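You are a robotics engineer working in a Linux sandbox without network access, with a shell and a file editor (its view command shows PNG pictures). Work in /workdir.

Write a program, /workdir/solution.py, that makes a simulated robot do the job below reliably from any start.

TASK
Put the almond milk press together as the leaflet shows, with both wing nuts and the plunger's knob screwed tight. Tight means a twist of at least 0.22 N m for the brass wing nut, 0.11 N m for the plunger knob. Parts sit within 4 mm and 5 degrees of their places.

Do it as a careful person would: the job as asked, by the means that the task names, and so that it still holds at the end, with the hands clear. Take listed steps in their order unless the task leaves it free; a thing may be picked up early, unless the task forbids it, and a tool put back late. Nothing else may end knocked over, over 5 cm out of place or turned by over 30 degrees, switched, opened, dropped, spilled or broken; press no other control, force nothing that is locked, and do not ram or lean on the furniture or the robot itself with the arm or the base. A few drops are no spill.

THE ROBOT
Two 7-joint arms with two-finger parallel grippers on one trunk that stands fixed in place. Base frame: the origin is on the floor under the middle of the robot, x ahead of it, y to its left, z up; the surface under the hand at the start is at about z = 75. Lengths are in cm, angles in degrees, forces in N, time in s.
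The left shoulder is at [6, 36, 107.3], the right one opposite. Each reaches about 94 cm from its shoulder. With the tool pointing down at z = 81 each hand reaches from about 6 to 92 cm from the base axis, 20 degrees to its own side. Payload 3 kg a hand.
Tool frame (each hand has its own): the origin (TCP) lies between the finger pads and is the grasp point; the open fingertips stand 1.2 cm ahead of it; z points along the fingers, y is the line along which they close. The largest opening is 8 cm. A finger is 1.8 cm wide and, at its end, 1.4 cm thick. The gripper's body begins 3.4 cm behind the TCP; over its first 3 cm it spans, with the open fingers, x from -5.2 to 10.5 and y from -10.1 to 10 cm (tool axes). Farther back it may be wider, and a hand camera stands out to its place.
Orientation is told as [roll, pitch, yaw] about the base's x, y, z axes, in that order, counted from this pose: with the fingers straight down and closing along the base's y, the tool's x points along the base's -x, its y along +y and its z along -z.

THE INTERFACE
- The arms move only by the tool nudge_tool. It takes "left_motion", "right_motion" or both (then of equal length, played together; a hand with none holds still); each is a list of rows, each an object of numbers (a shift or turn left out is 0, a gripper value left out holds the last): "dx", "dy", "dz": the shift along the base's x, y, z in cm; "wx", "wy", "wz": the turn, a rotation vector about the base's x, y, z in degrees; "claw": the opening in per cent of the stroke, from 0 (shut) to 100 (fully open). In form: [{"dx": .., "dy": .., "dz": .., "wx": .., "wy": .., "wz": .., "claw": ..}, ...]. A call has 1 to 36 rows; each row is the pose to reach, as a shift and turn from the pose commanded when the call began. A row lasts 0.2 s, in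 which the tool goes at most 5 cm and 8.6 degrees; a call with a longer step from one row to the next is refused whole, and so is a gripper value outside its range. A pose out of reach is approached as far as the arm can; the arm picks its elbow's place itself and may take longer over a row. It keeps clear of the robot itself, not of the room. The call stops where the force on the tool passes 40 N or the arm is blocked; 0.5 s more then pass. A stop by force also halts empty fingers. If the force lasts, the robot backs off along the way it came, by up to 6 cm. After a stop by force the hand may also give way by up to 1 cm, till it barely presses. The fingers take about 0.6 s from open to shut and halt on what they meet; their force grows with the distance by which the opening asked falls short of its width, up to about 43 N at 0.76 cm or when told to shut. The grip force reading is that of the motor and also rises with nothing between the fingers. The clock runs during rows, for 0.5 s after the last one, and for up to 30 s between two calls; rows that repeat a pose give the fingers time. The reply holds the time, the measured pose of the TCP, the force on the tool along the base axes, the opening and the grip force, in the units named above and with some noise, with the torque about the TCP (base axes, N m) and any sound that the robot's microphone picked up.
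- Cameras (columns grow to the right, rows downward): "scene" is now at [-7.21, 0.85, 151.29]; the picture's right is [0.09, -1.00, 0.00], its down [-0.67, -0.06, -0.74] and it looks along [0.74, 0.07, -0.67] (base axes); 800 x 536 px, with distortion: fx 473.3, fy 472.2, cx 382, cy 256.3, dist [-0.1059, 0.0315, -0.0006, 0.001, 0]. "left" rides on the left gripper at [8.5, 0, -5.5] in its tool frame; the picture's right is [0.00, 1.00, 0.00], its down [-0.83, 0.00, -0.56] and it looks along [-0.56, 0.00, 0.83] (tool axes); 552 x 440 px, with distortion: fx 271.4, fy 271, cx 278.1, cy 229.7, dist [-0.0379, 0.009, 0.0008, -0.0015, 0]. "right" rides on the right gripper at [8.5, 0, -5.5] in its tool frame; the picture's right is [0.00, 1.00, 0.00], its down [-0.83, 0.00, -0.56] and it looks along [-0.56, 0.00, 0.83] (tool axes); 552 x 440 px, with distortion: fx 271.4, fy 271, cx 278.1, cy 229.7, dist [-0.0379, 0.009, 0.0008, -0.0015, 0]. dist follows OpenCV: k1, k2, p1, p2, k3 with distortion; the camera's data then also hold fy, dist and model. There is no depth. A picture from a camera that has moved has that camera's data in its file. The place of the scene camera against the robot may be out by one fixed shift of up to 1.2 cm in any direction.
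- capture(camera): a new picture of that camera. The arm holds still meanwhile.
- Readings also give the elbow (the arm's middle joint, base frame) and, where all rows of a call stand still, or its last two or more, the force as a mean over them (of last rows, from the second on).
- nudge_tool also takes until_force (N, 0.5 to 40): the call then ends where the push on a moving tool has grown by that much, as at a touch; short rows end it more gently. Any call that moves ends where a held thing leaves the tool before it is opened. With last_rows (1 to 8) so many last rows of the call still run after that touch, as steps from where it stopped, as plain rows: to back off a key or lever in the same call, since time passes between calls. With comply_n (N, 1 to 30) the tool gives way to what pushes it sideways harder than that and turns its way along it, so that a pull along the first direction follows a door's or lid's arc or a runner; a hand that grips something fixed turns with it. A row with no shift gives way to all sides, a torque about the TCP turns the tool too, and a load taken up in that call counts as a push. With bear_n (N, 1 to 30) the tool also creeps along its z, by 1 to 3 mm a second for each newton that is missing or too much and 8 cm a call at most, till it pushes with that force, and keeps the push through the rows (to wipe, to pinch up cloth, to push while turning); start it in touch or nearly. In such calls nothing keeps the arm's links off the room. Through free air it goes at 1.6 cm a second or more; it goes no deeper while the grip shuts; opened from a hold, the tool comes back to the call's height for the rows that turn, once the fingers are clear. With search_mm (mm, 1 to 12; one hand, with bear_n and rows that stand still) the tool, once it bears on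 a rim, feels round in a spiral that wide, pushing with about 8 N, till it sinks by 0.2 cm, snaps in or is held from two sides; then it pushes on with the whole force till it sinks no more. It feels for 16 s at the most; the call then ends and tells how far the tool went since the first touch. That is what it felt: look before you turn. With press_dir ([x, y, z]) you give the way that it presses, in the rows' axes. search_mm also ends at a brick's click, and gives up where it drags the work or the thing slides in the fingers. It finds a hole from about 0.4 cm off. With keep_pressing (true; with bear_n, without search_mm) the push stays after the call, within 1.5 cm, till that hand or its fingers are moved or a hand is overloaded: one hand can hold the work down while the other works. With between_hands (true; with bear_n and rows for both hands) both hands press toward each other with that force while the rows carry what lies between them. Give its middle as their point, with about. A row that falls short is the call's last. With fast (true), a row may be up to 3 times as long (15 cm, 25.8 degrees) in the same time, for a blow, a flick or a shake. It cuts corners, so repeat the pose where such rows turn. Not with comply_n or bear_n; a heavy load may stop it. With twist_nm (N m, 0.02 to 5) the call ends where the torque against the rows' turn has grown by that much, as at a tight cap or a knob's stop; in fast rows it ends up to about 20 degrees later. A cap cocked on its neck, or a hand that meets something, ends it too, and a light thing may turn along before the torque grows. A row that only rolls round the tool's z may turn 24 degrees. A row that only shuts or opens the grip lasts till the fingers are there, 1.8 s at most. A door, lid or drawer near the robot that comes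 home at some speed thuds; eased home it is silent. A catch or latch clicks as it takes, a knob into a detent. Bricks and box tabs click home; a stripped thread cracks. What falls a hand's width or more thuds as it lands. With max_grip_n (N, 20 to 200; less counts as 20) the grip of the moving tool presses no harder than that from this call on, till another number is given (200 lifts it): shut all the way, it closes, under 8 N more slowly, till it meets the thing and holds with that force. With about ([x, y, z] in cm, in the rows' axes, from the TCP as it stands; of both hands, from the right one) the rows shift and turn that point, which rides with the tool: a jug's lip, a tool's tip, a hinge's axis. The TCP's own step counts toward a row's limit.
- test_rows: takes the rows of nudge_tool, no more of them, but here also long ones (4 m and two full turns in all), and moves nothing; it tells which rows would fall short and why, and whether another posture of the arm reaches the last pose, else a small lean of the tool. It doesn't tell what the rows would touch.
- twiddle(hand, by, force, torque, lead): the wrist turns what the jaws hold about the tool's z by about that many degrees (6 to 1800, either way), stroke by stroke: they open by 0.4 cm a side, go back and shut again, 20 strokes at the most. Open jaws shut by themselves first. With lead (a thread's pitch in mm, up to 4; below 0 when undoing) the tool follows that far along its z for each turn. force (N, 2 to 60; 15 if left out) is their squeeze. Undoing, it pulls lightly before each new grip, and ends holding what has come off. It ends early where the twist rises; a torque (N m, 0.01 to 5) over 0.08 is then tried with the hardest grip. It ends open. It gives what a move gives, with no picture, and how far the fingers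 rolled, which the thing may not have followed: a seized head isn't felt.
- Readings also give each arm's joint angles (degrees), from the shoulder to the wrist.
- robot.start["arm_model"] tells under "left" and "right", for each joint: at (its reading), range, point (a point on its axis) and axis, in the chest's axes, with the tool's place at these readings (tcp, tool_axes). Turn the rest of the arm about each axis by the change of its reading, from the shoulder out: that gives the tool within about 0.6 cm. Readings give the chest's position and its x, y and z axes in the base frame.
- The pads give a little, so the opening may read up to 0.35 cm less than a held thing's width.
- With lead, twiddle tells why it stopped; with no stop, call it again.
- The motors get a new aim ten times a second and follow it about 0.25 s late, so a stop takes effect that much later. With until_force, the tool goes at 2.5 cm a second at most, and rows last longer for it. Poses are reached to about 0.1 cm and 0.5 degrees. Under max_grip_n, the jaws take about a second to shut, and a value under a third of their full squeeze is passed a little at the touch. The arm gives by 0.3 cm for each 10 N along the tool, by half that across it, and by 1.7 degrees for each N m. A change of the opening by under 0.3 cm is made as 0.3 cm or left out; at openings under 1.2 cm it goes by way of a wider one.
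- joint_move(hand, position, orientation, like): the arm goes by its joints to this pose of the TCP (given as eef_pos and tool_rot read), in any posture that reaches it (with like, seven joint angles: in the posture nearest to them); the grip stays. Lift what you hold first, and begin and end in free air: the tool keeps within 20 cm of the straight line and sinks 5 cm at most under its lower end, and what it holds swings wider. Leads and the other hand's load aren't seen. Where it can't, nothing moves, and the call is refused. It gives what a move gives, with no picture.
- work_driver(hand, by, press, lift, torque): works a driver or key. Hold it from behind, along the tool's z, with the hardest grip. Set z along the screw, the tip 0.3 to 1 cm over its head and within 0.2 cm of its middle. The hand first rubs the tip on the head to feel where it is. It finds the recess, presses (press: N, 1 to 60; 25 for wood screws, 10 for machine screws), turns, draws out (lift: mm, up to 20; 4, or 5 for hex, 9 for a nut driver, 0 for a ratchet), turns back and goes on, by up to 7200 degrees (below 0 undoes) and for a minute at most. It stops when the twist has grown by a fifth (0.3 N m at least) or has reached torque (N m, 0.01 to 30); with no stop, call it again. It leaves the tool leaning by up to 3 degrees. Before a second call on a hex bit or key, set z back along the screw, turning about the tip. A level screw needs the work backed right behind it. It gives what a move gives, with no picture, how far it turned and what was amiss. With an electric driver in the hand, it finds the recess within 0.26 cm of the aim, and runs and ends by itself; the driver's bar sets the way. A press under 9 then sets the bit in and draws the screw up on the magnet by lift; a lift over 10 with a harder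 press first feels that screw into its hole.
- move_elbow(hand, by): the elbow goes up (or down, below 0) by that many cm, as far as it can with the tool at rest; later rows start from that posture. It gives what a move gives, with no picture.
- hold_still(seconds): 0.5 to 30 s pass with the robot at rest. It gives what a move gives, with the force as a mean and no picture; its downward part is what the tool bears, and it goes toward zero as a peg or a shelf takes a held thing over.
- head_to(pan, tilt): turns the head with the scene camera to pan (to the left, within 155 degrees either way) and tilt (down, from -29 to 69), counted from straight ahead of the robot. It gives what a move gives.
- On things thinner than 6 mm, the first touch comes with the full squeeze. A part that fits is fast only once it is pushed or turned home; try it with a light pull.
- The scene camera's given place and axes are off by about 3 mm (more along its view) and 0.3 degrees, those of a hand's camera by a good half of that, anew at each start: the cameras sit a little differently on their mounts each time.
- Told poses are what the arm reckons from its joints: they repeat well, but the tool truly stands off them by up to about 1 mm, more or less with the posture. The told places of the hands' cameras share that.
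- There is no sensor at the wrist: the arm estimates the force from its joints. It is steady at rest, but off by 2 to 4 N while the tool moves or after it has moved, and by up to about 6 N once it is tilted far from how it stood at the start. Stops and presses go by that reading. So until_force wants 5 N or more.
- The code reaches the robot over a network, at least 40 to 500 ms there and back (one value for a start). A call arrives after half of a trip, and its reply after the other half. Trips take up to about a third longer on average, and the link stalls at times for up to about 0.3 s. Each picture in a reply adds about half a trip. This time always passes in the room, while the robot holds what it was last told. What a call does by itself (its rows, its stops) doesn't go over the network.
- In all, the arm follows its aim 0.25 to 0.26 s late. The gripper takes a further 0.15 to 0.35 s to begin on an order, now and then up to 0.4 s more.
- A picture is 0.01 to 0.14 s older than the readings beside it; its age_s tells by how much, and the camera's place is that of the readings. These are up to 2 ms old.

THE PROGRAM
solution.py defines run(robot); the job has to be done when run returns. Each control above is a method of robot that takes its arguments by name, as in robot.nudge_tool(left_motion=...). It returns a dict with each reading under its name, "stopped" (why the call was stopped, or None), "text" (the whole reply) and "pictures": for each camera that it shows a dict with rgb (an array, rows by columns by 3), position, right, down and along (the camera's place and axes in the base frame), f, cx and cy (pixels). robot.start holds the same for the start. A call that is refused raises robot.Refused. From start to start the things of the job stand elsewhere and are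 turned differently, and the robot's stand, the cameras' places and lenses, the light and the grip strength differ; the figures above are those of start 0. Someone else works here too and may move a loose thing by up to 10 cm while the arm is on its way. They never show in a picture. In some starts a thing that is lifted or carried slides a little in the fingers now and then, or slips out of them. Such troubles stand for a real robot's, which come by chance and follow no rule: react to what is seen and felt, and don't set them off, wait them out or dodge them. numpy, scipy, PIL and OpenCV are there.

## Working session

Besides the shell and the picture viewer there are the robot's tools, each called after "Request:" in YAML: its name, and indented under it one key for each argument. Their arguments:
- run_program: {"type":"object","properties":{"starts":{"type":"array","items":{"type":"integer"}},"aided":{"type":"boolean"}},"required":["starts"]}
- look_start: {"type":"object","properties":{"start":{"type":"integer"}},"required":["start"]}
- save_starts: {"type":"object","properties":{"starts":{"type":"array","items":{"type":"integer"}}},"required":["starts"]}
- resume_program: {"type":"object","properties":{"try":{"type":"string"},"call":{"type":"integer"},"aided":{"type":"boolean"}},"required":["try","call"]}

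Start 0 reads:
time_s: 0.0
left_eef_pos: [57.02, 20.43, 106.39]
left_tool_rot: [0.0, 0.0, 0.0]
left_ft_force: [0.0, 0.0, 0.0]
left_moment: [0.0, 0.0, 0.0]
left_grip_width: 7.99
left_gripper_force: 0.1
left_joint angles: [11.2, -2.0, 5.7, 122.0, 0.2, 60.0, 16.8]
left_elbow: [12.8, 33.81, 139.2]
right_eef_pos: [55.64, -28.52, 108.3]
right_tool_rot: [0.0, 0.0, 0.0]
right_ft_force: [0.0, 0.0, 0.0]
right_moment: [0.0, 0.0, 0.0]
right_grip_width: 7.99
right_gripper_force: 0.0
right_joint angles: [5.2, -8.2, 3.3, 126.2, 0.5, 62.0, 8.2]
right_elbow: [9.6, -35.2, 139.8]
chest position: [-0.0, 0.01, 107.32]
chest axes: [[1.0, 0.0, 0.0], [0.0, 1.0, 0.0], [0.0, 0.0, 1.0]]
head pan, tilt: [5.3, 42.3]
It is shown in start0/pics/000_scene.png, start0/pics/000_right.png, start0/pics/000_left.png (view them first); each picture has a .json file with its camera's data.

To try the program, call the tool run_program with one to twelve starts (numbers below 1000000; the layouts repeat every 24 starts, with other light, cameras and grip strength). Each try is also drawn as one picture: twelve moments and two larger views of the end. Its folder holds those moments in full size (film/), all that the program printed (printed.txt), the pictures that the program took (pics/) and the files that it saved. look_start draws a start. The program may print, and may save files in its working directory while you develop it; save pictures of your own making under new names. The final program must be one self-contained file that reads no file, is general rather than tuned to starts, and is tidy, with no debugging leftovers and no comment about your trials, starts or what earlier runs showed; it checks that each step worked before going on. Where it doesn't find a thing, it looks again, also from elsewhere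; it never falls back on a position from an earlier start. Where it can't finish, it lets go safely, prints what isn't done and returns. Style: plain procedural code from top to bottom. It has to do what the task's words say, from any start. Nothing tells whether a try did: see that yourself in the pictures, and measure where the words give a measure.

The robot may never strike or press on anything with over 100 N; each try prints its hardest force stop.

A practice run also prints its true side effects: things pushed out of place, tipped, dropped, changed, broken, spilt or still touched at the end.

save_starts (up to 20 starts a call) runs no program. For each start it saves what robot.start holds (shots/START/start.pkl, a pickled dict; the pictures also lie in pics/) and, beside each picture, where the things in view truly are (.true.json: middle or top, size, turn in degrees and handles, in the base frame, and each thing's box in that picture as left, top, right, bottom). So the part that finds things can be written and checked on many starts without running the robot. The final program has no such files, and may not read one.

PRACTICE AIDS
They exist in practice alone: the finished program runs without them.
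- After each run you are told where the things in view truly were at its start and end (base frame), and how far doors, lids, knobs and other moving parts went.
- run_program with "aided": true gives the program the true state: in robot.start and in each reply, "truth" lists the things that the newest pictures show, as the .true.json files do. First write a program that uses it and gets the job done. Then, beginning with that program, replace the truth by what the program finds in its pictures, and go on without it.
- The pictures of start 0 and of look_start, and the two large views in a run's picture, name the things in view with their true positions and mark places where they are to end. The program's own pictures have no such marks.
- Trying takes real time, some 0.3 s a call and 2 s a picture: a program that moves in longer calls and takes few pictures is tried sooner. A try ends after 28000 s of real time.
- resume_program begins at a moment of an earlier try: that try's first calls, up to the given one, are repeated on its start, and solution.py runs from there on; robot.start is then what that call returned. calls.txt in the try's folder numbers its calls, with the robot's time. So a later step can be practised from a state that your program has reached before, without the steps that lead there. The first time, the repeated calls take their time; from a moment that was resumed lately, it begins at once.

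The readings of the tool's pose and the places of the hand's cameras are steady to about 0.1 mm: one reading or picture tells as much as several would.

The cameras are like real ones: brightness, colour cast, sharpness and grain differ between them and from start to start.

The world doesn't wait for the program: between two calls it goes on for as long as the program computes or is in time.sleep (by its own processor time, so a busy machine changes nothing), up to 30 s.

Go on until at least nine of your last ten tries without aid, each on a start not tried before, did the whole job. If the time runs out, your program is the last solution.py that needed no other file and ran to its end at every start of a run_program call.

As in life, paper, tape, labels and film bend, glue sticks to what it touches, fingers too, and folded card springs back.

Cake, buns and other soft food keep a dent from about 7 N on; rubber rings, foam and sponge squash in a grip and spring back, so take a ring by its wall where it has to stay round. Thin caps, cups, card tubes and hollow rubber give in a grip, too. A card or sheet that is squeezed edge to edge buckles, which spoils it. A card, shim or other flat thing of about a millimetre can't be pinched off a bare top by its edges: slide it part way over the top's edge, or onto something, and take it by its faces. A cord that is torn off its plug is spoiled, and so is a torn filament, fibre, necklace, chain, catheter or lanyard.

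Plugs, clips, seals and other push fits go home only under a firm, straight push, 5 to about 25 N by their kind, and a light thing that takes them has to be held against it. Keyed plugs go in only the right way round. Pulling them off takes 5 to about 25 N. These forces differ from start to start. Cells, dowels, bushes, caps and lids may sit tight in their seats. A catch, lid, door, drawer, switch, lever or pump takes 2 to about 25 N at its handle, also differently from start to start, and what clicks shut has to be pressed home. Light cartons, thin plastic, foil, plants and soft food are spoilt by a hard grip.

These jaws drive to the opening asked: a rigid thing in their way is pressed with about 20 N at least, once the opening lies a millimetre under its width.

```bash
cd /workdir; ls -laR . | head -50; cat start0/pics/*.json; nproc; free -g
```

```text
.:
total 16
drwxr-xr-x  4 agent agent 4096 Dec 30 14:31 .
drwxr-xr-x 22 root  root  4096 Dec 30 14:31 ..
drwxr-xr-x  2 agent agent 4096 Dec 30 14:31 pics
drwxr-xr-x  3 agent agent 4096 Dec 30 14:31 start0

./pics:
total 8
drwxr-xr-x 2 agent agent 4096 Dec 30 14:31 .
drwxr-xr-x 4 agent agent 4096 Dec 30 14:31 ..

./start0:
total 12
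drwxr-xr-x 3 agent agent 4096 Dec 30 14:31 .
drwxr-xr-x 4 agent agent 4096 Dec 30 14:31 ..
drwxr-xr-x 2 agent agent 4096 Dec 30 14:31 pics

./start0/pics:
total 1232
drwxr-xr-x 2 agent agent   4096 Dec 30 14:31 .
drwxr-xr-x 3 agent agent   4096 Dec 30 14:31 ..
-rw-r--r-- 1 agent agent    272 Jan  1  1970 000_left.json
-rw-r--r-- 1 agent agent 331410 Jan  1  1970 000_left.png
-rw-r--r-- 1 agent agent    269 Jan  1  1970 000_right.json
-rw-r--r-- 1 agent agent 322488 Jan  1  1970 000_right.png
-rw-r--r-- 1 agent agent    271 Jan  1  1970 000_scene.json
-rw-r--r-- 1 agent agent 581874 Jan  1  1970 000_scene.png
{"position": [48.54, 20.33, 111.83], "right": [-0.0004, 1.0, -0.0001], "down": [0.8268, 0.0004, 0.5626], "along": [0.5626, 0.0001, -0.8268], "f": 271.4, "cx": 278.1, "cy": 229.7, "fy": 271.0, "dist": [-0.0379, 0.009, 0.0008, -0.0015, 0], "model": "radial", "age_s": 0.111}{"position": [47.22, -28.57, 113.77], "right": [-0.0002, 1.0, 0.0001], "down": [0.8266, 0.0, 0.5628], "along": [0.5628, 0.0002, -0.8266], "f": 271.4, "cx": 278.1, "cy": 229.7, "fy": 271.0, "dist": [-0.0379, 0.009, 0.0008, -0.0015, 0], "model": "radial", "age_s": 0.091}{"position": [-7.21, 0.85, 151.29], "right": [0.0923, -0.9957, 0.0], "down": [-0.6696, -0.062, -0.7401], "along": [0.737, 0.0683, -0.6725], "f": 473.3, "cx": 382.0, "cy": 256.3, "fy": 472.2, "dist": [-0.1059, 0.0315, -0.0006, 0.001, 0], "model": "radial", "age_s": 0.118}2
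               total        used        free      shared  buff/cache   available
Mem:               3           0           3           0           0           3
Swap:              0           0           0
```

View /workdir/start0/pics/000_scene.png

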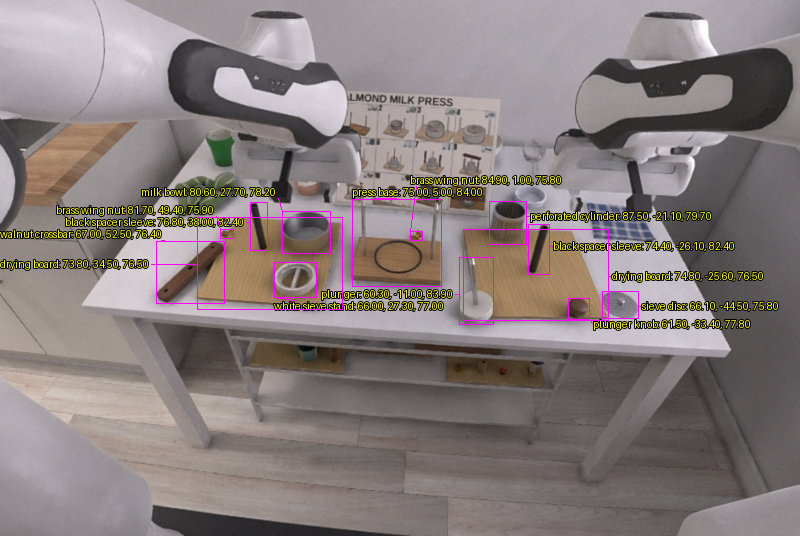

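View /workdir/start0/pics/000_right.png

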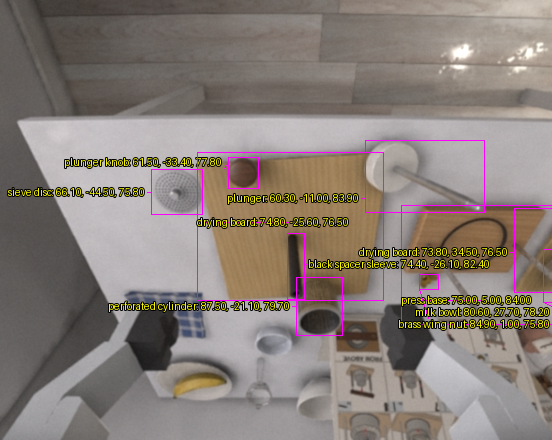

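View /workdir/start0/pics/000_left.png

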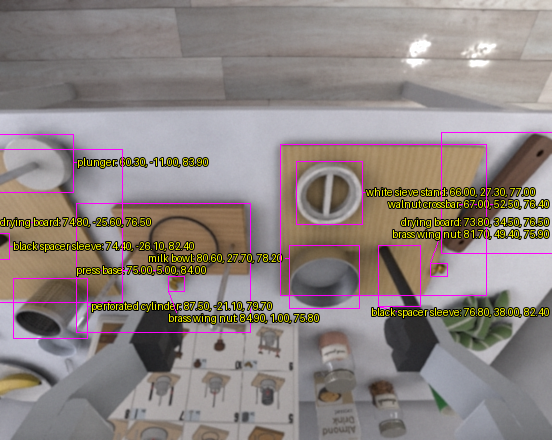

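Request:
save_starts:
  starts: [0,1,2,3,4,5,6,7,8,9,10,11]

```text
shots/0: start.pkl, pics/000_scene.true.json, pics/000_right.true.json, pics/000_left.true.json
shots/1: start.pkl, pics/000_scene.true.json, pics/000_right.true.json, pics/000_left.true.json
shots/2: start.pkl, pics/000_scene.true.json, pics/000_right.true.json, pics/000_left.true.json
shots/3: start.pkl, pics/000_scene.true.json, pics/000_right.true.json, pics/000_left.true.json
shots/4: start.pkl, pics/000_scene.true.json, pics/000_right.true.json, pics/000_left.true.json
shots/5: start.pkl, pics/000_scene.true.json, pics/000_right.true.json, pics/000_left.true.json
shots/6: start.pkl, pics/000_scene.true.json, pics/000_right.true.json, pics/000_left.true.json
shots/7: start.pkl, pics/000_scene.true.json, pics/000_right.true.json, pics/000_left.true.json
shots/8: start.pkl, pics/000_scene.true.json, pics/000_right.true.json, pics/000_left.true.json
shots/9: start.pkl, pics/000_scene.true.json, pics/000_right.true.json, pics/000_left.true.json
shots/10: start.pkl, pics/000_scene.true.json, pics/000_right.true.json, pics/000_left.true.json
shots/11: start.pkl, pics/000_scene.true.json, pics/000_right.true.json, pics/000_left.true.json
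```

Request:
look_start:
  start: 1

```text
time_s: 0.0
left_eef_pos: [48.01, 6.84, 102.91]
left_tool_rot: [0.0, 0.0, 0.0]
left_ft_force: [0.0, 0.0, 0.0]
left_moment: [0.0, 0.0, 0.0]
left_grip_width: 8.01
left_gripper_force: 0.1
left_joint angles: [28.4, -3.4, 6.3, 129.1, 0.5, 54.3, 34.4]
left_elbow: [11.11, 32.19, 139.3]
right_eef_pos: [47.29, -26.94, 102.33]
right_tool_rot: [0.0, 0.0, 0.0]
right_ft_force: [0.0, 0.0, 0.0]
right_moment: [0.0, 0.0, 0.0]
right_grip_width: 8.01
right_gripper_force: 0.1
right_joint angles: [6.0, -18.2, 6.3, 145.6, 2.5, 52.5, 10.4]
right_elbow: [3.81, -35.29, 139.91]
chest position: [0.0, 0.0, 107.3]
chest axes: [[1.0, -0.0002, 0.0], [0.0002, 1.0, 0.0], [0.0, 0.0, 1.0]]
head pan, tilt: [-6.5, 43.0]
pictures: runs/002_start1/pics/000_scene.png, runs/002_start1/pics/000_right.png, runs/002_start1/pics/000_left.png
```

```bash
cd /workdir; ls -R shots/0 runs; cat shots/0/pics/000_scene.true.json; echo; python3 -c "
import pickle
d=pickle.load(open('shots/0/start.pkl','rb'))
for k,v in d.items():
    if k=='pictures':
        for c,p in v.items(): print(c,{a:(b if a!='rgb' else b.shape) for a,b in p.items()})
    else: print(k,':',v)
"; python3 -V; pip list 2>/dev/null
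```

```text
runs:
002_start1

runs/002_start1:
pics

runs/002_start1/pics:
000_left.json
000_left.png
000_right.json
000_right.png
000_scene.json
000_scene.png

shots/0:
pics
start.pkl

shots/0/pics:
000_left.json
000_left.png
000_left.true.json
000_right.json
000_right.png
000_right.true.json
000_scene.json
000_scene.png
000_scene.true.json
{"time_s": 0.0, "things": [{"name": "press base", "centre": [75.0, 5.0, 84.0], "size": [20.0, 13.5, 18.0], "yaw": -90.0, "tilt": 0, "foot_top_z": [75.0, 93.0], "box": [352, 199, 441, 286]}, {"name": "milk bowl", "centre": [80.6, 27.7, 78.2], "size": [11.2, 11.2, 4.5], "yaw": -90.0, "tilt": 0, "foot_top_z": [76.0, 80.5], "box": [282, 211, 330, 253]}, {"name": "white sieve stand", "centre": [66.0, 27.3, 77.0], "size": [9.0, 9.0, 2.0], "yaw": 0.0, "tilt": 0, "foot_top_z": [76.0, 78.0], "box": [274, 262, 316, 297]}, {"name": "sieve disc", "centre": [66.1, -44.5, 75.8], "size": [7.7, 7.7, 1.6], "yaw": 88.0, "tilt": 0, "foot_top_z": [75.0, 76.6], "box": [602, 291, 638, 318]}, {"name": "perforated cylinder", "centre": [87.5, -21.1, 79.7], "size": [7.8, 7.8, 7.4], "yaw": 116.0, "tilt": 0, "foot_top_z": [76.0, 83.4], "box": [489, 201, 526, 244]}, {"name": "plunger", "centre": [60.3, -11.0, 83.9], "size": [7.0, 7.0, 16.8], "yaw": 165.0, "tilt": 12, "foot_top_z": [74.7, 93.2], "box": [459, 257, 493, 324]}, {"name": "walnut crossbar", "centre": [67.0, 52.5, 76.4], "size": [19.6, 3.6, 1.6], "yaw": 158.0, "tilt": 6, "foot_top_z": [75.0, 77.7], "box": [156, 241, 224, 303]}, {"name": "black spacer sleeve", "centre": [76.8, 38.0, 82.4], "size": [1.7, 1.7, 12.8], "yaw": -90.0, "tilt": 0, "foot_top_z": [76.0, 88.8], "box": [250, 202, 267, 250]}, {"name": "black spacer sleeve", "centre": [74.4, -26.1, 82.4], "size": [1.7, 1.7, 12.8], "yaw": -86.0, "tilt":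 0, "foot_top_z": [76.0, 88.8], "box": [528, 224, 549, 274]}, {"name": "plunger knob", "centre": [61.5, -33.4, 77.8], "size": [4.0, 4.0, 3.6], "yaw": -41.0, "tilt": 0, "foot_top_z": [76.0, 79.6], "box": [568, 298, 589, 319]}, {"name": "brass wing nut", "centre": [81.7, 49.4, 75.9], "size": [3.7, 1.6, 2.1], "yaw": 78.0, "tilt": 88, "foot_top_z": [74.4, 77.4], "box": [220, 229, 233, 238]}, {"name": "brass wing nut", "centre": [84.9, 1.0, 75.8], "size": [3.7, 1.6, 2.1], "yaw": 143.0, "tilt": 90, "foot_top_z": [75.0, 76.6], "box": [410, 231, 422, 240]}, {"name": "drying board", "centre": [73.8, 34.5, 76.5], "size": [28.0, 29.0, 3.0], "yaw": -90.0, "tilt": 0, "foot_top_z": [75.0, 78.0], "box": [197, 217, 342, 309]}, {"name": "drying board", "centre": [74.8, -25.6, 76.5], "size": [28.0, 29.0, 3.0], "yaw": -86.0, "tilt": 0, "foot_top_z": [75.0, 78.0], "box": [463, 229, 608, 320]}]}
stopped : None
text : time_s: 0.0
left_eef_pos: [57.02, 20.43, 106.39]
left_tool_rot: [0.0, 0.0, 0.0]
left_ft_force: [0.0, 0.0, 0.0]
left_moment: [0.0, 0.0, 0.0]
left_grip_width: 7.99
left_gripper_force: 0.1
left_joint angles: [11.2, -2.0, 5.7, 122.0, 0.2, 60.0, 16.8]
left_elbow: [12.8, 33.81, 139.2]
right_eef_pos: [55.64, -28.52, 108.3]
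right_tool_rot: [0.0, 0.0, 0.0]
right_ft_force: [0.0, 0.0, 0.0]
right_moment: [0.0, 0.0, 0.0]
right_grip_width: 7.99
right_gripper_force: 0.0
right_joint angles: [5.2, -8.2, 3.3, 126.2, 0.5, 62.0, 8.2]
right_elbow: [9.6, -35.2, 139.8]
chest position: [-0.0, 0.01, 107.32]
chest axes: [[1.0, 0.0, 0.0], [0.0, 1.0, 0.0], [0.0, 0.0, 1.0]]
head pan, tilt: [5.3, 42.3]
time_s : 0.0
left_eef_pos : [57.02, 20.43, 106.39]
left_tool_rot : [0.0, 0.0, 0.0]
left_ft_force : [0.0, 0.0, 0.0]
left_moment : [0.0, 0.0, 0.0]
left_grip_width : 7.99
left_gripper_force : 0.1
left_joint angles : [11.2, -2.0, 5.7, 122.0, 0.2, 60.0, 16.8]
left_elbow : [12.8, 33.81, 139.2]
right_eef_pos : [55.64, -28.52, 108.3]
right_tool_rot : [0.0, 0.0, 0.0]
right_ft_force : [0.0, 0.0, 0.0]
right_moment : [0.0, 0.0, 0.0]
right_grip_width : 7.99
right_gripper_force : 0.0
right_joint angles : [5.2, -8.2, 3.3, 126.2, 0.5, 62.0, 8.2]
right_elbow : [9.6, -35.2, 139.8]
chest position : [-0.0, 0.01, 107.32]
chest axes : [[1.0, 0.0, 0.0], [0.0, 1.0, 0.0], [0.0, 0.0, 1.0]]
head pan, tilt : [5.3, 42.3]
scene {'position': array([ -7.21,   0.85, 151.29]), 'right': array([ 0.0923, -0.9957,  0.    ]), 'down': array([-0.6696, -0.062 , -0.7401]), 'along': array([ 0.737 ,  0.0683, -0.6725]), 'f': 473.3, 'cx': 382.0, 'cy': 256.3, 'fy': 472.2, 'dist': array([-0.1059,  0.0315, -0.0006,  0.001 ,  0.    ]), 'model': 'radial', 'age_s': 0.118, 'rgb': (536, 800, 3)}
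right {'position': array([ 47.22, -28.57, 113.77]), 'right': array([-2.e-04,  1.e+00,  1.e-04]), 'down': array([0.8266, 0.    , 0.5628]), 'along': array([ 5.628e-01,  2.000e-04, -8.266e-01]), 'f': 271.4, 'cx': 278.1, 'cy': 229.7, 'fy': 271.0, 'dist': array([-0.0379,  0.009 ,  0.0008, -0.0015,  0.    ]), 'model': 'radial', 'age_s': 0.091, 'rgb': (440, 552, 3)}
left {'position': array([ 48.54,  20.33, 111.83]), 'right': array([-4.e-04,  1.e+00, -1.e-04]), 'down': array([8.268e-01, 4.000e-04, 5.626e-01]), 'along': array([ 5.626e-01,  1.000e-04, -8.268e-01]), 'f': 271.4, 'cx': 278.1, 'cy': 229.7, 'fy': 271.0, 'dist': array([-0.0379,  0.009 ,  0.0008, -0.0015,  0.    ]), 'model': 'radial', 'age_s': 0.111, 'rgb': (440, 552, 3)}
arm_model : {'left': {'at': [11.17, -1.99, 5.74, 122.0, 0.23, 59.98, 16.78], 'range': [[-164.0, 164.0], [-99.0, 99.0], [-164.0, 164.0], [6.0, 174.0], [-164.0, 164.0], [-33.0, 179.0], [-209.0, 119.0]], 'point': [[6.0, 36.0, 0.0], [6.0, 36.0, 0.0], [4.93, 36.21, 31.58], [12.81, 33.81, 31.87], [48.59, 22.98, 19.8], [48.59, 22.98, 19.8], [57.01, 20.44, 9.1]], 'axis': [[0.0, 0.0, -1.0], [0.1938, 0.981, 0.0], [0.034, -0.0067, -0.9994], [0.2908, 0.9568, 0.0035], [-0.8289, 0.2502, 0.5003], [0.2889, 0.9574, 0.0], [0.0001, 0.0, 1.0]], 'slides': [False, False, False, False, False, False, False], 'tcp': [57.01, 20.44, -0.9], 'tool_axes': [[-1.0, 0.0001, 0.0001], [0.0001, 1.0, 0.0], [-0.0001, 0.0, -1.0]]}, 'right': {'at': [5.2, -8.23, 3.25, 126.25, 0.52, 61.97, 8.2], 'range': [[-164.0, 164.0], [-99.0, 99.0], [-164.0, 164.0], [6.0, 174.0], [-164.0, 164.0], [-33.0, 179.0], [-209.0, 119.0]], 'point': [[6.0, -36.0, 0.0], [6.0, -36.0, 0.0], [1.49, -36.41, 31.27], [9.57, -35.2, 32.45], [46.95, -29.76, 21.69], [46.95, -29.76, 21.69], [55.66, -28.51, 10.99]], 'axis': [[0.0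, 0.0, 1.0], [-0.0906, 0.9959, 0.0], [-0.1426, -0.013, 0.9897], [-0.1464, 0.9892, -0.0081], [0.8738, 0.1255, -0.4699], [-0.1422, 0.9898, -0.0002], [0.0, -0.0002, -1.0]], 'slides': [False, False, False, False, False, False, False], 'tcp': [55.66, -28.51, 0.99], 'tool_axes': [[-1.0, 0.0003, 0.0], [0.0003, 1.0, -0.0002], [0.0, -0.0002, -1.0]]}}
Python 3.13.15
```

View /workdir/runs/002_start1/pics/000_scene.png

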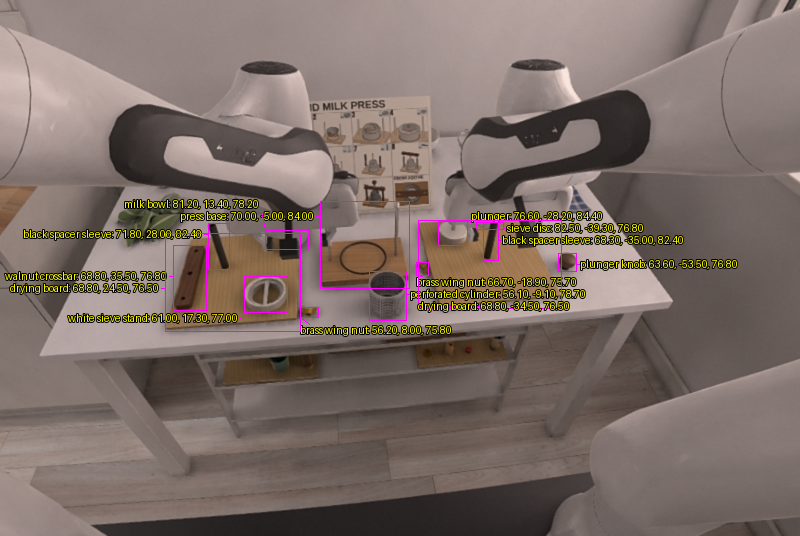

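Request:
save_starts:
  starts: [12,13,14,15,16,17,18,19,20,21,22,23]

```text
shots/12: start.pkl, pics/000_scene.true.json, pics/000_right.true.json, pics/000_left.true.json
shots/13: start.pkl, pics/000_scene.true.json, pics/000_right.true.json, pics/000_left.true.json
shots/14: start.pkl, pics/000_scene.true.json, pics/000_right.true.json, pics/000_left.true.json
shots/15: start.pkl, pics/000_scene.true.json, pics/000_right.true.json, pics/000_left.true.json
shots/16: start.pkl, pics/000_scene.true.json, pics/000_right.true.json, pics/000_left.true.json
shots/17: start.pkl, pics/000_scene.true.json, pics/000_right.true.json, pics/000_left.true.json
shots/18: start.pkl, pics/000_scene.true.json, pics/000_right.true.json, pics/000_left.true.json
shots/19: start.pkl, pics/000_scene.true.json, pics/000_right.true.json, pics/000_left.true.json
shots/20: start.pkl, pics/000_scene.true.json, pics/000_right.true.json, pics/000_left.true.json
shots/21: start.pkl, pics/000_scene.true.json, pics/000_right.true.json, pics/000_left.true.json
shots/22: start.pkl, pics/000_scene.true.json, pics/000_right.true.json, pics/000_left.true.json
shots/23: start.pkl, pics/000_scene.true.json, pics/000_right.true.json, pics/000_left.true.json
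```

```bash
cd /workdir; python3 -c "
import sys,numpy,scipy,cv2,PIL
print(numpy.__version__,scipy.__version__,cv2.__version__,PIL.__version__)
try:
    import torch; print('torch')
except Exception as e: print(e)
try:
    import matplotlib; print('mpl')
except Exception as e: print(e)
try:
    import sklearn; print('sk')
except Exception as e: print(e)
"; which gcc g++ cc
mkdir -p dev; cat > dev/truth.py <<'E'
import json,glob,pickle,sys
def truth(s):
    th={}
    for c in ('scene','left','right'):
        for t in json.load(open(f'/workdir/shots/{s}/pics/000_{c}.true.json'))['things']:
            th[(t['name'],tuple(t['centre']))]=t
    return list(th.values())
if __name__=='__main__':
    allt={}
    for s in range(24):
        for t in truth(s): allt.setdefault(t['name'],[]).append((s,t))
    for n,l in allt.items():
        print(n, l[0][1]['size'])
        print('; '.join(f"{s}:{t['centre'][0]},{t['centre'][1]},{t['centre'][2]} y{t['yaw']:.0f} t{t['tilt']}"+(' SZ%s'%t['size'] if t['size']!=l[0][1]['size'] else '') for s,t in l))
E
python3 dev/truth.py
```

```text
2.3.5 1.16.1 4.12.0 12.3.0
No module named 'torch'
No module named 'matplotlib'
No module named 'sklearn'
press base [20.0, 13.5, 18.0]
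0:75.0,5.0,84.0 y-90 t0; 1:70.0,-5.0,84.0 y-90 t0; 2:69.2,0.7,84.0 y-90 t0; 3:63.8,-4.3,84.0 y-87 t0; 4:70.5,-0.1,84.0 y-64 t0; 5:63.4,-5.6,84.0 y-94 t0; 6:70.0,0.0,84.0 y-90 t0; 7:75.0,-15.0,84.0 y-90 t0; 8:75.0,5.0,84.0 y-90 t0; 9:68.4,5.3,84.0 y-89 t0; 10:75.6,4.4,84.0 y-91 t0; 11:69.3,-15.6,84.0 y-85 t0; 12:70.4,-5.0,84.0 y-92 t0; 13:70.5,-5.5,84.0 y-92 t0; 14:65.5,-5.6,84.0 y-99 t0; 15:70.0,0.0,84.0 y-90 t0; 16:75.3,-14.2,84.0 y-87 t0; 17:65.6,-4.4,84.0 y-98 t0; 18:78.7,1.6,84.0 y-90 t0; 19:65.0,-10.0,84.0 y-90 t0; 20:70.0,-5.0,84.0 y-90 t0; 21:75.0,-10.0,84.0 y-90 t0; 22:70.3,-5.4,84.0 y-95 t0; 23:70.0,-10.0,84.0 y-90 t0
milk bowl [11.2, 11.2, 4.5]
0:80.6,27.7,78.2 y-90 t0; 1:81.2,13.4,78.2 y6 t0; 2:75.6,22.7,78.2 y-90 t0; 3:69.8,17.2,78.2 y-90 t0; 4:75.6,22.7,78.2 y-90 t0; 5:75.4,12.9,78.2 y-95 t0; 6:75.6,22.7,78.2 y-90 t0; 7:85.6,2.4,78.2 y91 t0; 8:86.7,23.2,78.2 y-173 t0; 9:75.6,27.7,78.2 y-90 t0; 10:80.6,27.7,78.2 y-90 t0; 11:75.6,7.7,78.2 y-90 t0; 12:80.5,28.8,78.2 y94 t0; 13:80.9,17.3,78.2 y-172 t0; 14:76.0,15.1,78.2 y-4 t0; 15:76.5,18.0,78.2 y-96 t0; 16:86.8,5.8,78.2 y82 t0; 17:69.8,17.6,78.2 y-92 t0; 18:85.6,22.7,78.2 y-90 t0; 19:76.3,15.3,78.2 y-167 t0; 20:81.1,24.2,78.2 y93 t0; 21:81.0,8.5,78.2 y-173 t0; 22:79.8,13.7,78.2 y176 t0; 23:75.6,12.7,78.2 y-90 t0
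white sieve stand [9.0, 9.0, 2.0]
0:66.0,27.3,77.0 y0 t0; 1:61.0,17.3,77.0 y0 t0; 2:61.0,22.3,77.0 y0 t0; 3:55.2,16.7,77.0 y0 t0; 4:61.0,22.3,77.0 y0 t0; 5:60.7,11.8,77.0 y95 t0; 6:55.4,4.1,76.0 y122 t0; 7:66.0,7.3,77.0 y0 t0; 8:66.0,27.3,77.0 y0 t0; 9:55.8,23.2,77.0 y147 t1; 10:67.4,22.9,77.0 y-26 t0; 11:59.1,4.6,77.0 y179 t0; 12:56.0,14.6,77.0 y-85 t0; 13:57.6,13.8,77.0 y-72 t0; 14:60.2,12.7,77.0 y-14 t0; 15:62.5,18.1,77.0 y82 t0; 16:59.7,3.7,77.0 y19 t0; 17:49.4,6.2,76.0 y-38 t0; 18:67.7,18.1,77.0 y1 t0; 19:61.6,6.4,77.0 y88 t0; 20:55.5,0.0,76.0 y-39 t0; 21:60.6,7.3,77.0 y116 t1; 22:61.0,17.3,77.0 y0 t0; 23:56.6,-15.3,76.0 y-1 t0
sieve disc [7.7, 7.7, 1.6]
0:66.1,-44.5,75.8 y88 t0; 1:82.5,-39.3,76.8 y-175 t0; 2:58.3,-16.3,76.8 y-88 t0; 3:71.1,-29.3,76.8 y147 t0; 4:56.3,-23.2,76.8 y51 t0; 5:72.2,-49.7,76.6 y-35 t12; 6:56.1,-39.3,76.8 y148 t0; 7:61.1,-12.1,75.8 y-125 t0; 8:63.4,-11.8,76.8 y51 t0; 9:55.9,-24.0,76.8 y61 t0; 10:60.2,1.6,75.8 y-47 t0; 11:78.6,-61.3,76.4 y102 t9; 12:56.3,-20.6,76.8 y-118 t0; 13:66.0,-23.0,76.8 y-61 t0; 14:50.5,-25.7,76.8 y174 t0; 15:56.5,-14.2,76.6 y-78 t11; 16:64.0,-34.4,76.8 y-8 t0; 17:58.7,-43.6,76.8 y-174 t0; 18:76.0,-15.9,76.8 y-89 t0; 19:49.8,-6.5,75.8 y-20 t0; 20:68.5,-54.5,75.8 y23 t0; 21:84.5,-30.5,76.8 y126 t0; 22:65.5,-27.1,76.8 y112 t0; 23:66.7,-29.7,76.8 y-122 t0
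perforated cylinder [7.8, 7.8, 7.4]
0:87.5,-21.1,79.7 y116 t0; 1:56.1,-9.1,78.7 y-121 t0; 2:76.9,-16.2,79.7 y-73 t0; 3:72.0,-50.8,79.2 y106 t8; 4:86.9,-37.4,79.2 y-94 t8; 5:78.0,-18.1,79.2 y74 t8; 6:82.2,-10.7,78.7 y-5 t0; 7:88.1,-37.8,79.7 y165 t0; 8:81.4,-14.9,79.7 y11 t0; 9:76.5,-14.3,79.7 y-101 t0; 10:58.0,-14.3,79.3 y39 t10; 11:66.5,-37.8,79.7 y119 t0; 12:78.3,-30.0,79.7 y72 t0; 13:83.6,-37.9,79.7 y-143 t0; 14:67.0,-23.2,79.7 y81 t0; 15:56.5,-48.4,78.7 y18 t0; 16:87.6,-32.3,79.4 y-90 t11; 17:77.3,-25.4,79.7 y-43 t0; 18:88.4,-19.0,79.7 y78 t0; 19:51.1,-22.2,79.2 y-93 t8; 20:82.3,-32.3,79.7 y-178 t0; 21:88.5,-17.0,78.7 y-170 t0; 22:82.2,-24.5,79.7 y-12 t0; 23:82.9,-11.5,78.7 y-74 t0
plunger [7.0, 7.0, 16.8]
0:60.3,-11.0,83.9 y165 t12; 1:76.6,-28.2,84.4 y93 t0; 2:87.3,-33.8,83.8 y12 t10; 3:55.0,-28.8,84.4 y-104 t0; 4:76.8,-47.6,83.8 y0 t9; 5:78.2,-34.9,84.4 y112 t0; 6:79.4,-34.0,84.4 y-44 t0; 7:62.5,-46.6,84.4 y-104 t0; 8:64.8,-28.9,84.4 y-43 t0; 9:81.7,-29.3,84.4 y18 t0; 10:83.5,-37.8,84.4 y-170 t0; 11:86.9,-47.5,83.9 y86 t10; 12:75.5,-52.9,83.8 y87 t10; 13:72.7,-46.0,84.4 y86 t0; 14:82.2,-38.7,83.9 y-57 t12; 15:74.7,-40.1,84.4 y92 t0; 16:71.1,-54.8,84.4 y-100 t0; 17:73.0,-53.7,83.8 y124 t9; 18:87.9,-42.4,84.4 y179 t0; 19:72.4,-43.5,84.4 y-179 t0; 20:57.1,-36.6,84.4 y149 t0; 21:80.4,-50.1,84.4 y46 t0; 22:73.9,-47.0,84.4 y-81 t0; 23:57.4,-58.1,83.4 y-80 t0
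walnut crossbar [19.6, 3.6, 1.6]
0:67.0,52.5,76.4 y158 t6; 1:68.8,35.5,76.8 y0 t0; 2:68.8,40.5,76.8 y0 t0; 3:58.9,43.1,75.8 y-168 t0; 4:68.8,40.5,76.8 y0 t0; 5:71.5,40.1,76.5 y-172 t12; 6:68.8,40.5,76.8 y0 t0; 7:67.4,33.0,75.8 y0 t0; 8:73.8,45.5,76.8 y0 t0; 9:67.5,53.6,75.8 y-5 t0; 10:69.0,52.4,76.3 y16 t7; 11:68.8,25.5,76.8 y0 t0; 12:66.6,44.0,75.8 y-18 t0; 13:74.6,42.2,75.8 y0 t0; 14:69.6,43.1,76.3 y-19 t6; 15:75.2,47.3,76.3 y-166 t7; 16:65.7,30.8,75.8 y-1 t0; 17:63.6,35.6,76.8 y-2 t0; 18:78.8,40.5,76.8 y0 t0; 19:58.8,38.8,75.8 y-14 t0; 20:71.7,44.6,75.8 y-14 t0; 21:73.8,30.5,76.8 y0 t0; 22:70.8,42.4,75.8 y175 t0; 23:76.8,35.9,76.4 y166 t9
black spacer sleeve [1.7, 1.7, 12.8]
0:76.8,38.0,82.4 y-90 t0; 0:74.4,-26.1,82.4 y-86 t0; 1:71.8,28.0,82.4 y-90 t0; 1:68.3,-35.0,82.4 y-90 t0; 2:71.8,33.0,82.4 y-90 t0; 2:68.3,-30.0,82.4 y-90 t0; 3:65.9,27.4,82.4 y-90 t0; 3:64.3,-34.8,82.4 y-82 t0; 4:71.8,33.0,82.4 y-90 t0; 4:68.3,-30.0,82.4 y-90 t0; 5:66.8,28.0,82.4 y-90 t0; 5:63.3,-35.0,82.4 y-90 t0; 6:71.8,33.0,82.4 y-90 t0; 6:68.3,-30.0,82.4 y-90 t0; 7:76.8,18.0,82.4 y-90 t0; 7:73.3,-45.0,82.4 y-90 t0; 8:76.8,38.0,82.4 y-90 t0; 8:73.3,-25.0,82.4 y-90 t0; 9:71.8,38.0,82.4 y-90 t0; 9:68.5,-24.5,82.4 y-89 t0; 10:76.8,38.0,82.4 y-90 t0; 10:74.7,-25.4,82.4 y-84 t0; 11:71.8,18.0,82.4 y-90 t0; 11:68.1,-45.9,82.4 y-87 t0; 12:71.8,28.0,82.4 y-90 t0; 12:68.0,-34.7,82.4 y-95 t0; 13:71.8,28.0,82.4 y-90 t0; 13:69.2,-35.0,82.4 y-89 t0; 14:66.8,28.0,82.4 y-90 t0; 14:63.5,-36.5,82.4 y-81 t0; 15:71.0,32.7,82.4 y-92 t0; 15:68.3,-30.0,82.4 y-90 t0; 16:76.8,18.0,82.4 y-90 t0; 16:73.5,-46.3,82.4 y-84 t0; 17:66.3,28.0,82.4 y-92 t0; 17:64.8,-36.2,82.4 y-89 t0; 18:81.8,33.0,82.4 y-90 t0; 18:79.3,-30.5,82.4 y-94 t0; 19:66.8,23.0,82.4 y-90 t0; 19:63.8,-40.4,82.4 y-89 t0; 20:71.8,28.0,82.4 y-90 t0; 20:70.0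,-35.7,82.4 y-90 t0; 21:76.8,23.0,82.4 y-90 t0; 21:73.3,-40.0,82.4 y-90 t0; 22:71.8,28.0,82.4 y-90 t0; 22:68.2,-35.4,82.4 y-89 t0; 23:71.8,23.0,82.4 y-90 t0; 23:68.6,-39.8,82.4 y-89 t0
plunger knob [4.0, 4.0, 3.6]
0:61.5,-33.4,77.8 y-41 t0; 1:63.6,-53.5,76.8 y55 t0; 2:52.1,-30.4,76.8 y-94 t0; 3:63.0,-43.4,77.8 y-68 t0; 4:64.6,-47.8,76.8 y109 t0; 5:52.3,-45.4,77.8 y-78 t0; 6:68.5,-39.7,77.8 y23 t0; 7:70.9,-38.1,77.8 y102 t0; 8:65.7,-44.7,76.8 y28 t180; 9:70.5,-40.3,76.8 y-97 t0; 10:64.7,-30.6,77.8 y-131 t0; 11:55.6,-27.5,76.8 y161 t0; 12:66.2,-53.5,76.8 y-21 t0; 13:81.6,-25.4,77.8 y-7 t0; 14:53.3,-44.7,77.8 y124 t0; 15:75.1,-22.6,77.8 y97 t0; 16:57.2,-45.3,76.8 y-163 t0; 17:48.7,-15.2,76.8 y4 t0; 18:61.6,-27.3,77.0 y75 t98; 19:80.1,-41.6,76.8 y-166 t0; 20:63.2,-24.0,77.8 y3 t0; 21:74.9,-58.4,76.8 y-178 t0; 22:62.6,-50.8,76.8 y-35 t0; 23:76.2,-34.3,77.8 y27 t0
brass wing nut [3.7, 1.6, 2.1]
0:81.7,49.4,75.9 y78 t88; 0:84.9,1.0,75.8 y143 t90; 1:56.2,8.0,75.8 y81 t90; 1:66.7,-18.9,75.7 y-156 t122; 2:76.8,33.6,76.8 y-54 t90; 2:60.4,-48.0,75.8 y100 t90; 3:59.2,8.7,75.9 y14 t137; 3:79.1,-40.0,76.8 y-109 t90; 4:51.7,19.5,75.8 y117 t90; 4:77.6,-26.4,76.8 y65 t90; 5:48.5,13.6,76.2 y31 t64; 5:59.4,-41.8,76.8 y-147 t90; 6:52.8,38.8,75.7 y-58 t122; 6:51.3,-22.9,75.8 y-74 t90; 7:61.8,27.8,76.8 y-154 t90; 7:91.1,-46.4,75.8 y48 t90; 8:83.0,37.5,76.8 y-145 t90; 8:90.6,-11.5,75.8 y36 t90; 9:79.8,43.6,76.8 y134 t90; 9:68.8,-35.3,76.8 y151 t90; 10:58.3,36.6,75.8 y-4 t90; 10:72.3,-14.2,76.8 y-116 t90; 11:63.9,32.4,75.8 y82 t90; 11:59.3,-54.0,76.8 y164 t90; 12:51.9,4.2,75.8 y94 t90; 12:52.8,-39.9,76.0 y80 t77; 13:53.3,32.4,75.9 y158 t89; 13:58.3,-49.3,75.9 y-159 t88; 14:48.5,-1.6,75.8 y73 t90; 14:68.4,-50.8,75.8 y-8 t90; 15:51.7,35.8,75.8 y-114 t90; 15:61.5,-34.8,76.8 y32 t90; 16:60.0,-4.6,75.8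 y-6 t90; 16:82.5,-56.8,76.8 y106 t90; 17:72.1,27.6,76.8 y42 t90; 17:66.9,-31.6,76.8 y111 t90; 18:77.4,46.1,75.8 y-94 t90; 18:64.1,-8.6,75.8 y49 t90; 19:53.2,4.1,75.8 y79 t90; 19:67.5,-36.7,76.8 y-170 t90; 20:67.5,7.7,75.8 y-146 t90; 20:81.8,-17.8,75.8 y-39 t90; 21:70.0,37.0,75.8 y-98 t90; 21:70.0,-28.8,76.8 y-69 t90; 22:67.0,7.5,75.8 y0 t90; 22:52.7,-6.8,75.8 y-91 t90; 23:55.9,-1.5,75.8 y-153 t90; 23:66.5,-56.2,75.8 y-146 t90
drying board [28.0, 29.0, 3.0]
0:73.8,34.5,76.5 y-90 t0; 0:74.8,-25.6,76.5 y-86 t0; 1:68.8,-34.5,76.5 y-90 t0; 1:68.8,24.5,76.5 y-90 t0; 2:68.8,-29.5,76.5 y-90 t0; 2:68.8,29.5,76.5 y-90 t0; 3:62.9,23.9,76.5 y-90 t0; 3:64.7,-34.3,76.5 y-82 t0; 4:68.8,-29.5,76.5 y-90 t0; 4:68.8,29.5,76.5 y-90 t0; 5:63.8,-34.5,76.5 y-90 t0; 5:63.8,24.5,76.5 y-90 t0; 6:68.8,29.5,76.5 y-90 t0; 6:68.8,-29.5,76.5 y-90 t0; 7:73.8,14.5,76.5 y-90 t0; 8:73.8,-24.5,76.5 y-90 t0; 8:73.8,34.5,76.5 y-90 t0; 9:68.8,34.5,76.5 y-90 t0; 9:69.0,-24.0,76.5 y-89 t0; 10:75.1,-24.8,76.5 y-84 t0; 10:73.8,34.5,76.5 y-90 t0; 11:68.8,14.5,76.5 y-90 t0; 11:68.5,-45.4,76.5 y-87 t0; 12:68.5,-34.3,76.5 y-95 t0; 12:68.8,24.5,76.5 y-90 t0; 13:68.8,24.5,76.5 y-90 t0; 13:69.7,-34.5,76.5 y-89 t0; 14:63.8,24.5,76.5 y-90 t0; 14:63.9,-35.9,76.5 y-81 t0; 15:67.8,29.3,76.5 y-92 t0; 15:68.8,-29.5,76.5 y-90 t0; 16:73.8,14.5,76.5 y-90 t0; 16:73.9,-45.7,76.5 y-84 t0; 17:63.2,24.6,76.5 y-92 t0; 17:65.3,-35.7,76.5 y-89 t0; 18:79.8,-30.0,76.5 y-94 t0; 18:78.8,29.5,76.5 y-90 t0; 19:63.8,19.5,76.5 y-90 t0; 19:64.3,-39.9,76.5 y-89 t0; 20:68.8,24.5,76.5 y-90 t0; 20:70.5,-35.2,76.5 y-90 t0; 21:73.8,-39.5,76.5 y-90 t0; 21:73.8,19.5,76.5 y-90 t0; 22:68.8,24.5,76.5 y-90 t0; 22:68.7,-34.9,76.5 y-89 t0; 23:68.8,19.5,76.5 y-90 t0; 23:69.1,-39.3,76.5 y-89 t0
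lid [6.1, 6.1, 1.5]
3:93.5,22.5,84.9 y-75 t0; 6:98.5,27.5,84.9 y-75 t0; 9:98.5,32.5,84.9 y-75 t0; 13:98.5,22.5,84.9 y-75 t0; 14:93.5,22.5,84.9 y-75 t0; 17:93.5,22.5,84.9 y-75 t0; 19:93.5,17.5,84.9 y-75 t0; 20:98.5,22.5,84.9 y-75 t0; 23:98.5,17.5,84.9 y-75 t0
carob jar [7.2, 7.2, 10.3]
3:93.5,22.5,80.1 y-75 t0; 9:98.5,32.5,80.1 y-75 t0; 13:98.5,22.5,80.1 y-75 t0; 14:93.5,22.5,80.1 y-75 t0; 17:93.5,22.5,80.1 y-75 t0; 20:98.5,22.5,80.1 y-75 t0; 23:98.5,17.5,80.1 y-75 t0
press leaflet [42.0, 19.3, 26.5]
6:99.1,-0.5,88.3 y-89 t0which: no gcc in (/usr/local/sbin:/usr/local/bin:/usr/sbin:/usr/bin:/sbin:/bin)
which: no g++ in (/usr/local/sbin:/usr/local/bin:/usr/sbin:/usr/bin:/sbin:/bin)
which: no cc in (/usr/local/sbin:/usr/local/bin:/usr/sbin:/usr/bin:/sbin:/bin)
```

```bash
cd /workdir; cat > dev/base.py <<'E'
import numpy as np, cv2, pickle, time
from scipy.spatial.transform import Rotation as Rot
R0=np.diag([-1.,1.,-1.])
S={}
def rot_of(rpy): return Rot.from_euler('xyz',rpy,degrees=True).as_matrix()@R0
def rpy_of(R): return Rot.from_matrix(R@R0).as_euler('xyz',degrees=True)
def note(r):
    S['r']=r; return r
def pose(h):
    r=S['r']; return np.array(r[h+'_eef_pos'],float), rot_of(r[h+'_tool_rot'])
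def go(robot,h,p=None,R=None,claw=None,step=4.0,**kw):
    p0,Ra=pose(h)
    p=p0 if p is None else np.array(p,float); R=Ra if R is None else R
    d=p-p0; w=Rot.from_matrix(R@Ra.T).as_rotvec(degrees=True)
    n=max(1,int(np.ceil(max(np.linalg.norm(d)/step,np.linalg.norm(w)/8.0))))
    rows=[]
    for i in range(1,n+1):
        f=i/n
        row=dict(dx=d[0]*f,dy=d[1]*f,dz=d[2]*f,wx=w[0]*f,wy=w[1]*f,wz=w[2]*f)
        row={k:float(v) for k,v in row.items()}
        if claw is not None: row['claw']=claw
        rows.append(row)
    r=note(robot.nudge_tool(**{h+'_motion':rows},**kw))
    if r['stopped']: print('stopped',r['stopped'])
    return r
def look_R(tilt,az=0):
    # camera's axis tilt degrees off straight down, toward azimuth az
    return Rot.from_euler('z',az,degrees=True).as_matrix()@Rot.from_euler('y',-(tilt-34.2),degrees=True).as_matrix()@R0
def look_at(robot,h,target,dist,tilt=34.2,az=0):
    R=look_R(tilt,az)
    along=R@np.array([-0.5626,0,0.8268])
    c=np.array(target)-dist*along
    p=c-R@np.array([8.5,0,-5.5])
    go(robot,h,p,R)
    r=note(robot.capture(camera=h)); return r['pictures'][h]
E
cat dev/base.py > solution.py; cat >> solution.py <<'E'
def run(robot):
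    note(robot.start)
    print(robot.start.get('truth'))
    r=go(robot,'left',[50,45,112]); print(r['text'], r.keys(), r['pictures'].keys())
    go(robot,'right',[50,-45,112])
    r=note(robot.capture(camera='scene')); print(r['text'])
    for (y,z,d) in [(0,90,30),(-10,95,16),(0,95,16),(10,95,16),(10,86,17),(0,86,17),(-10,86,17)]:
        look_at(robot,'right',[100,y,z],d,tilt=62)
        print(S['r']['right_eef_pos'],S['r']['right_tool_rot'])
E

```

```text
(no output)
```

```bash
cd /workdir; python3 - <<'E'
import cv2,numpy as np
for s in (6,):
    im=cv2.imread(f'shots/{s}/pics/000_scene.png')
    cv2.imwrite('pics/a.png',cv2.resize(im[60:340,130:680],None,fx=3,fy=3,interpolation=cv2.INTER_CUBIC))
E
```

```text
(no output)
```

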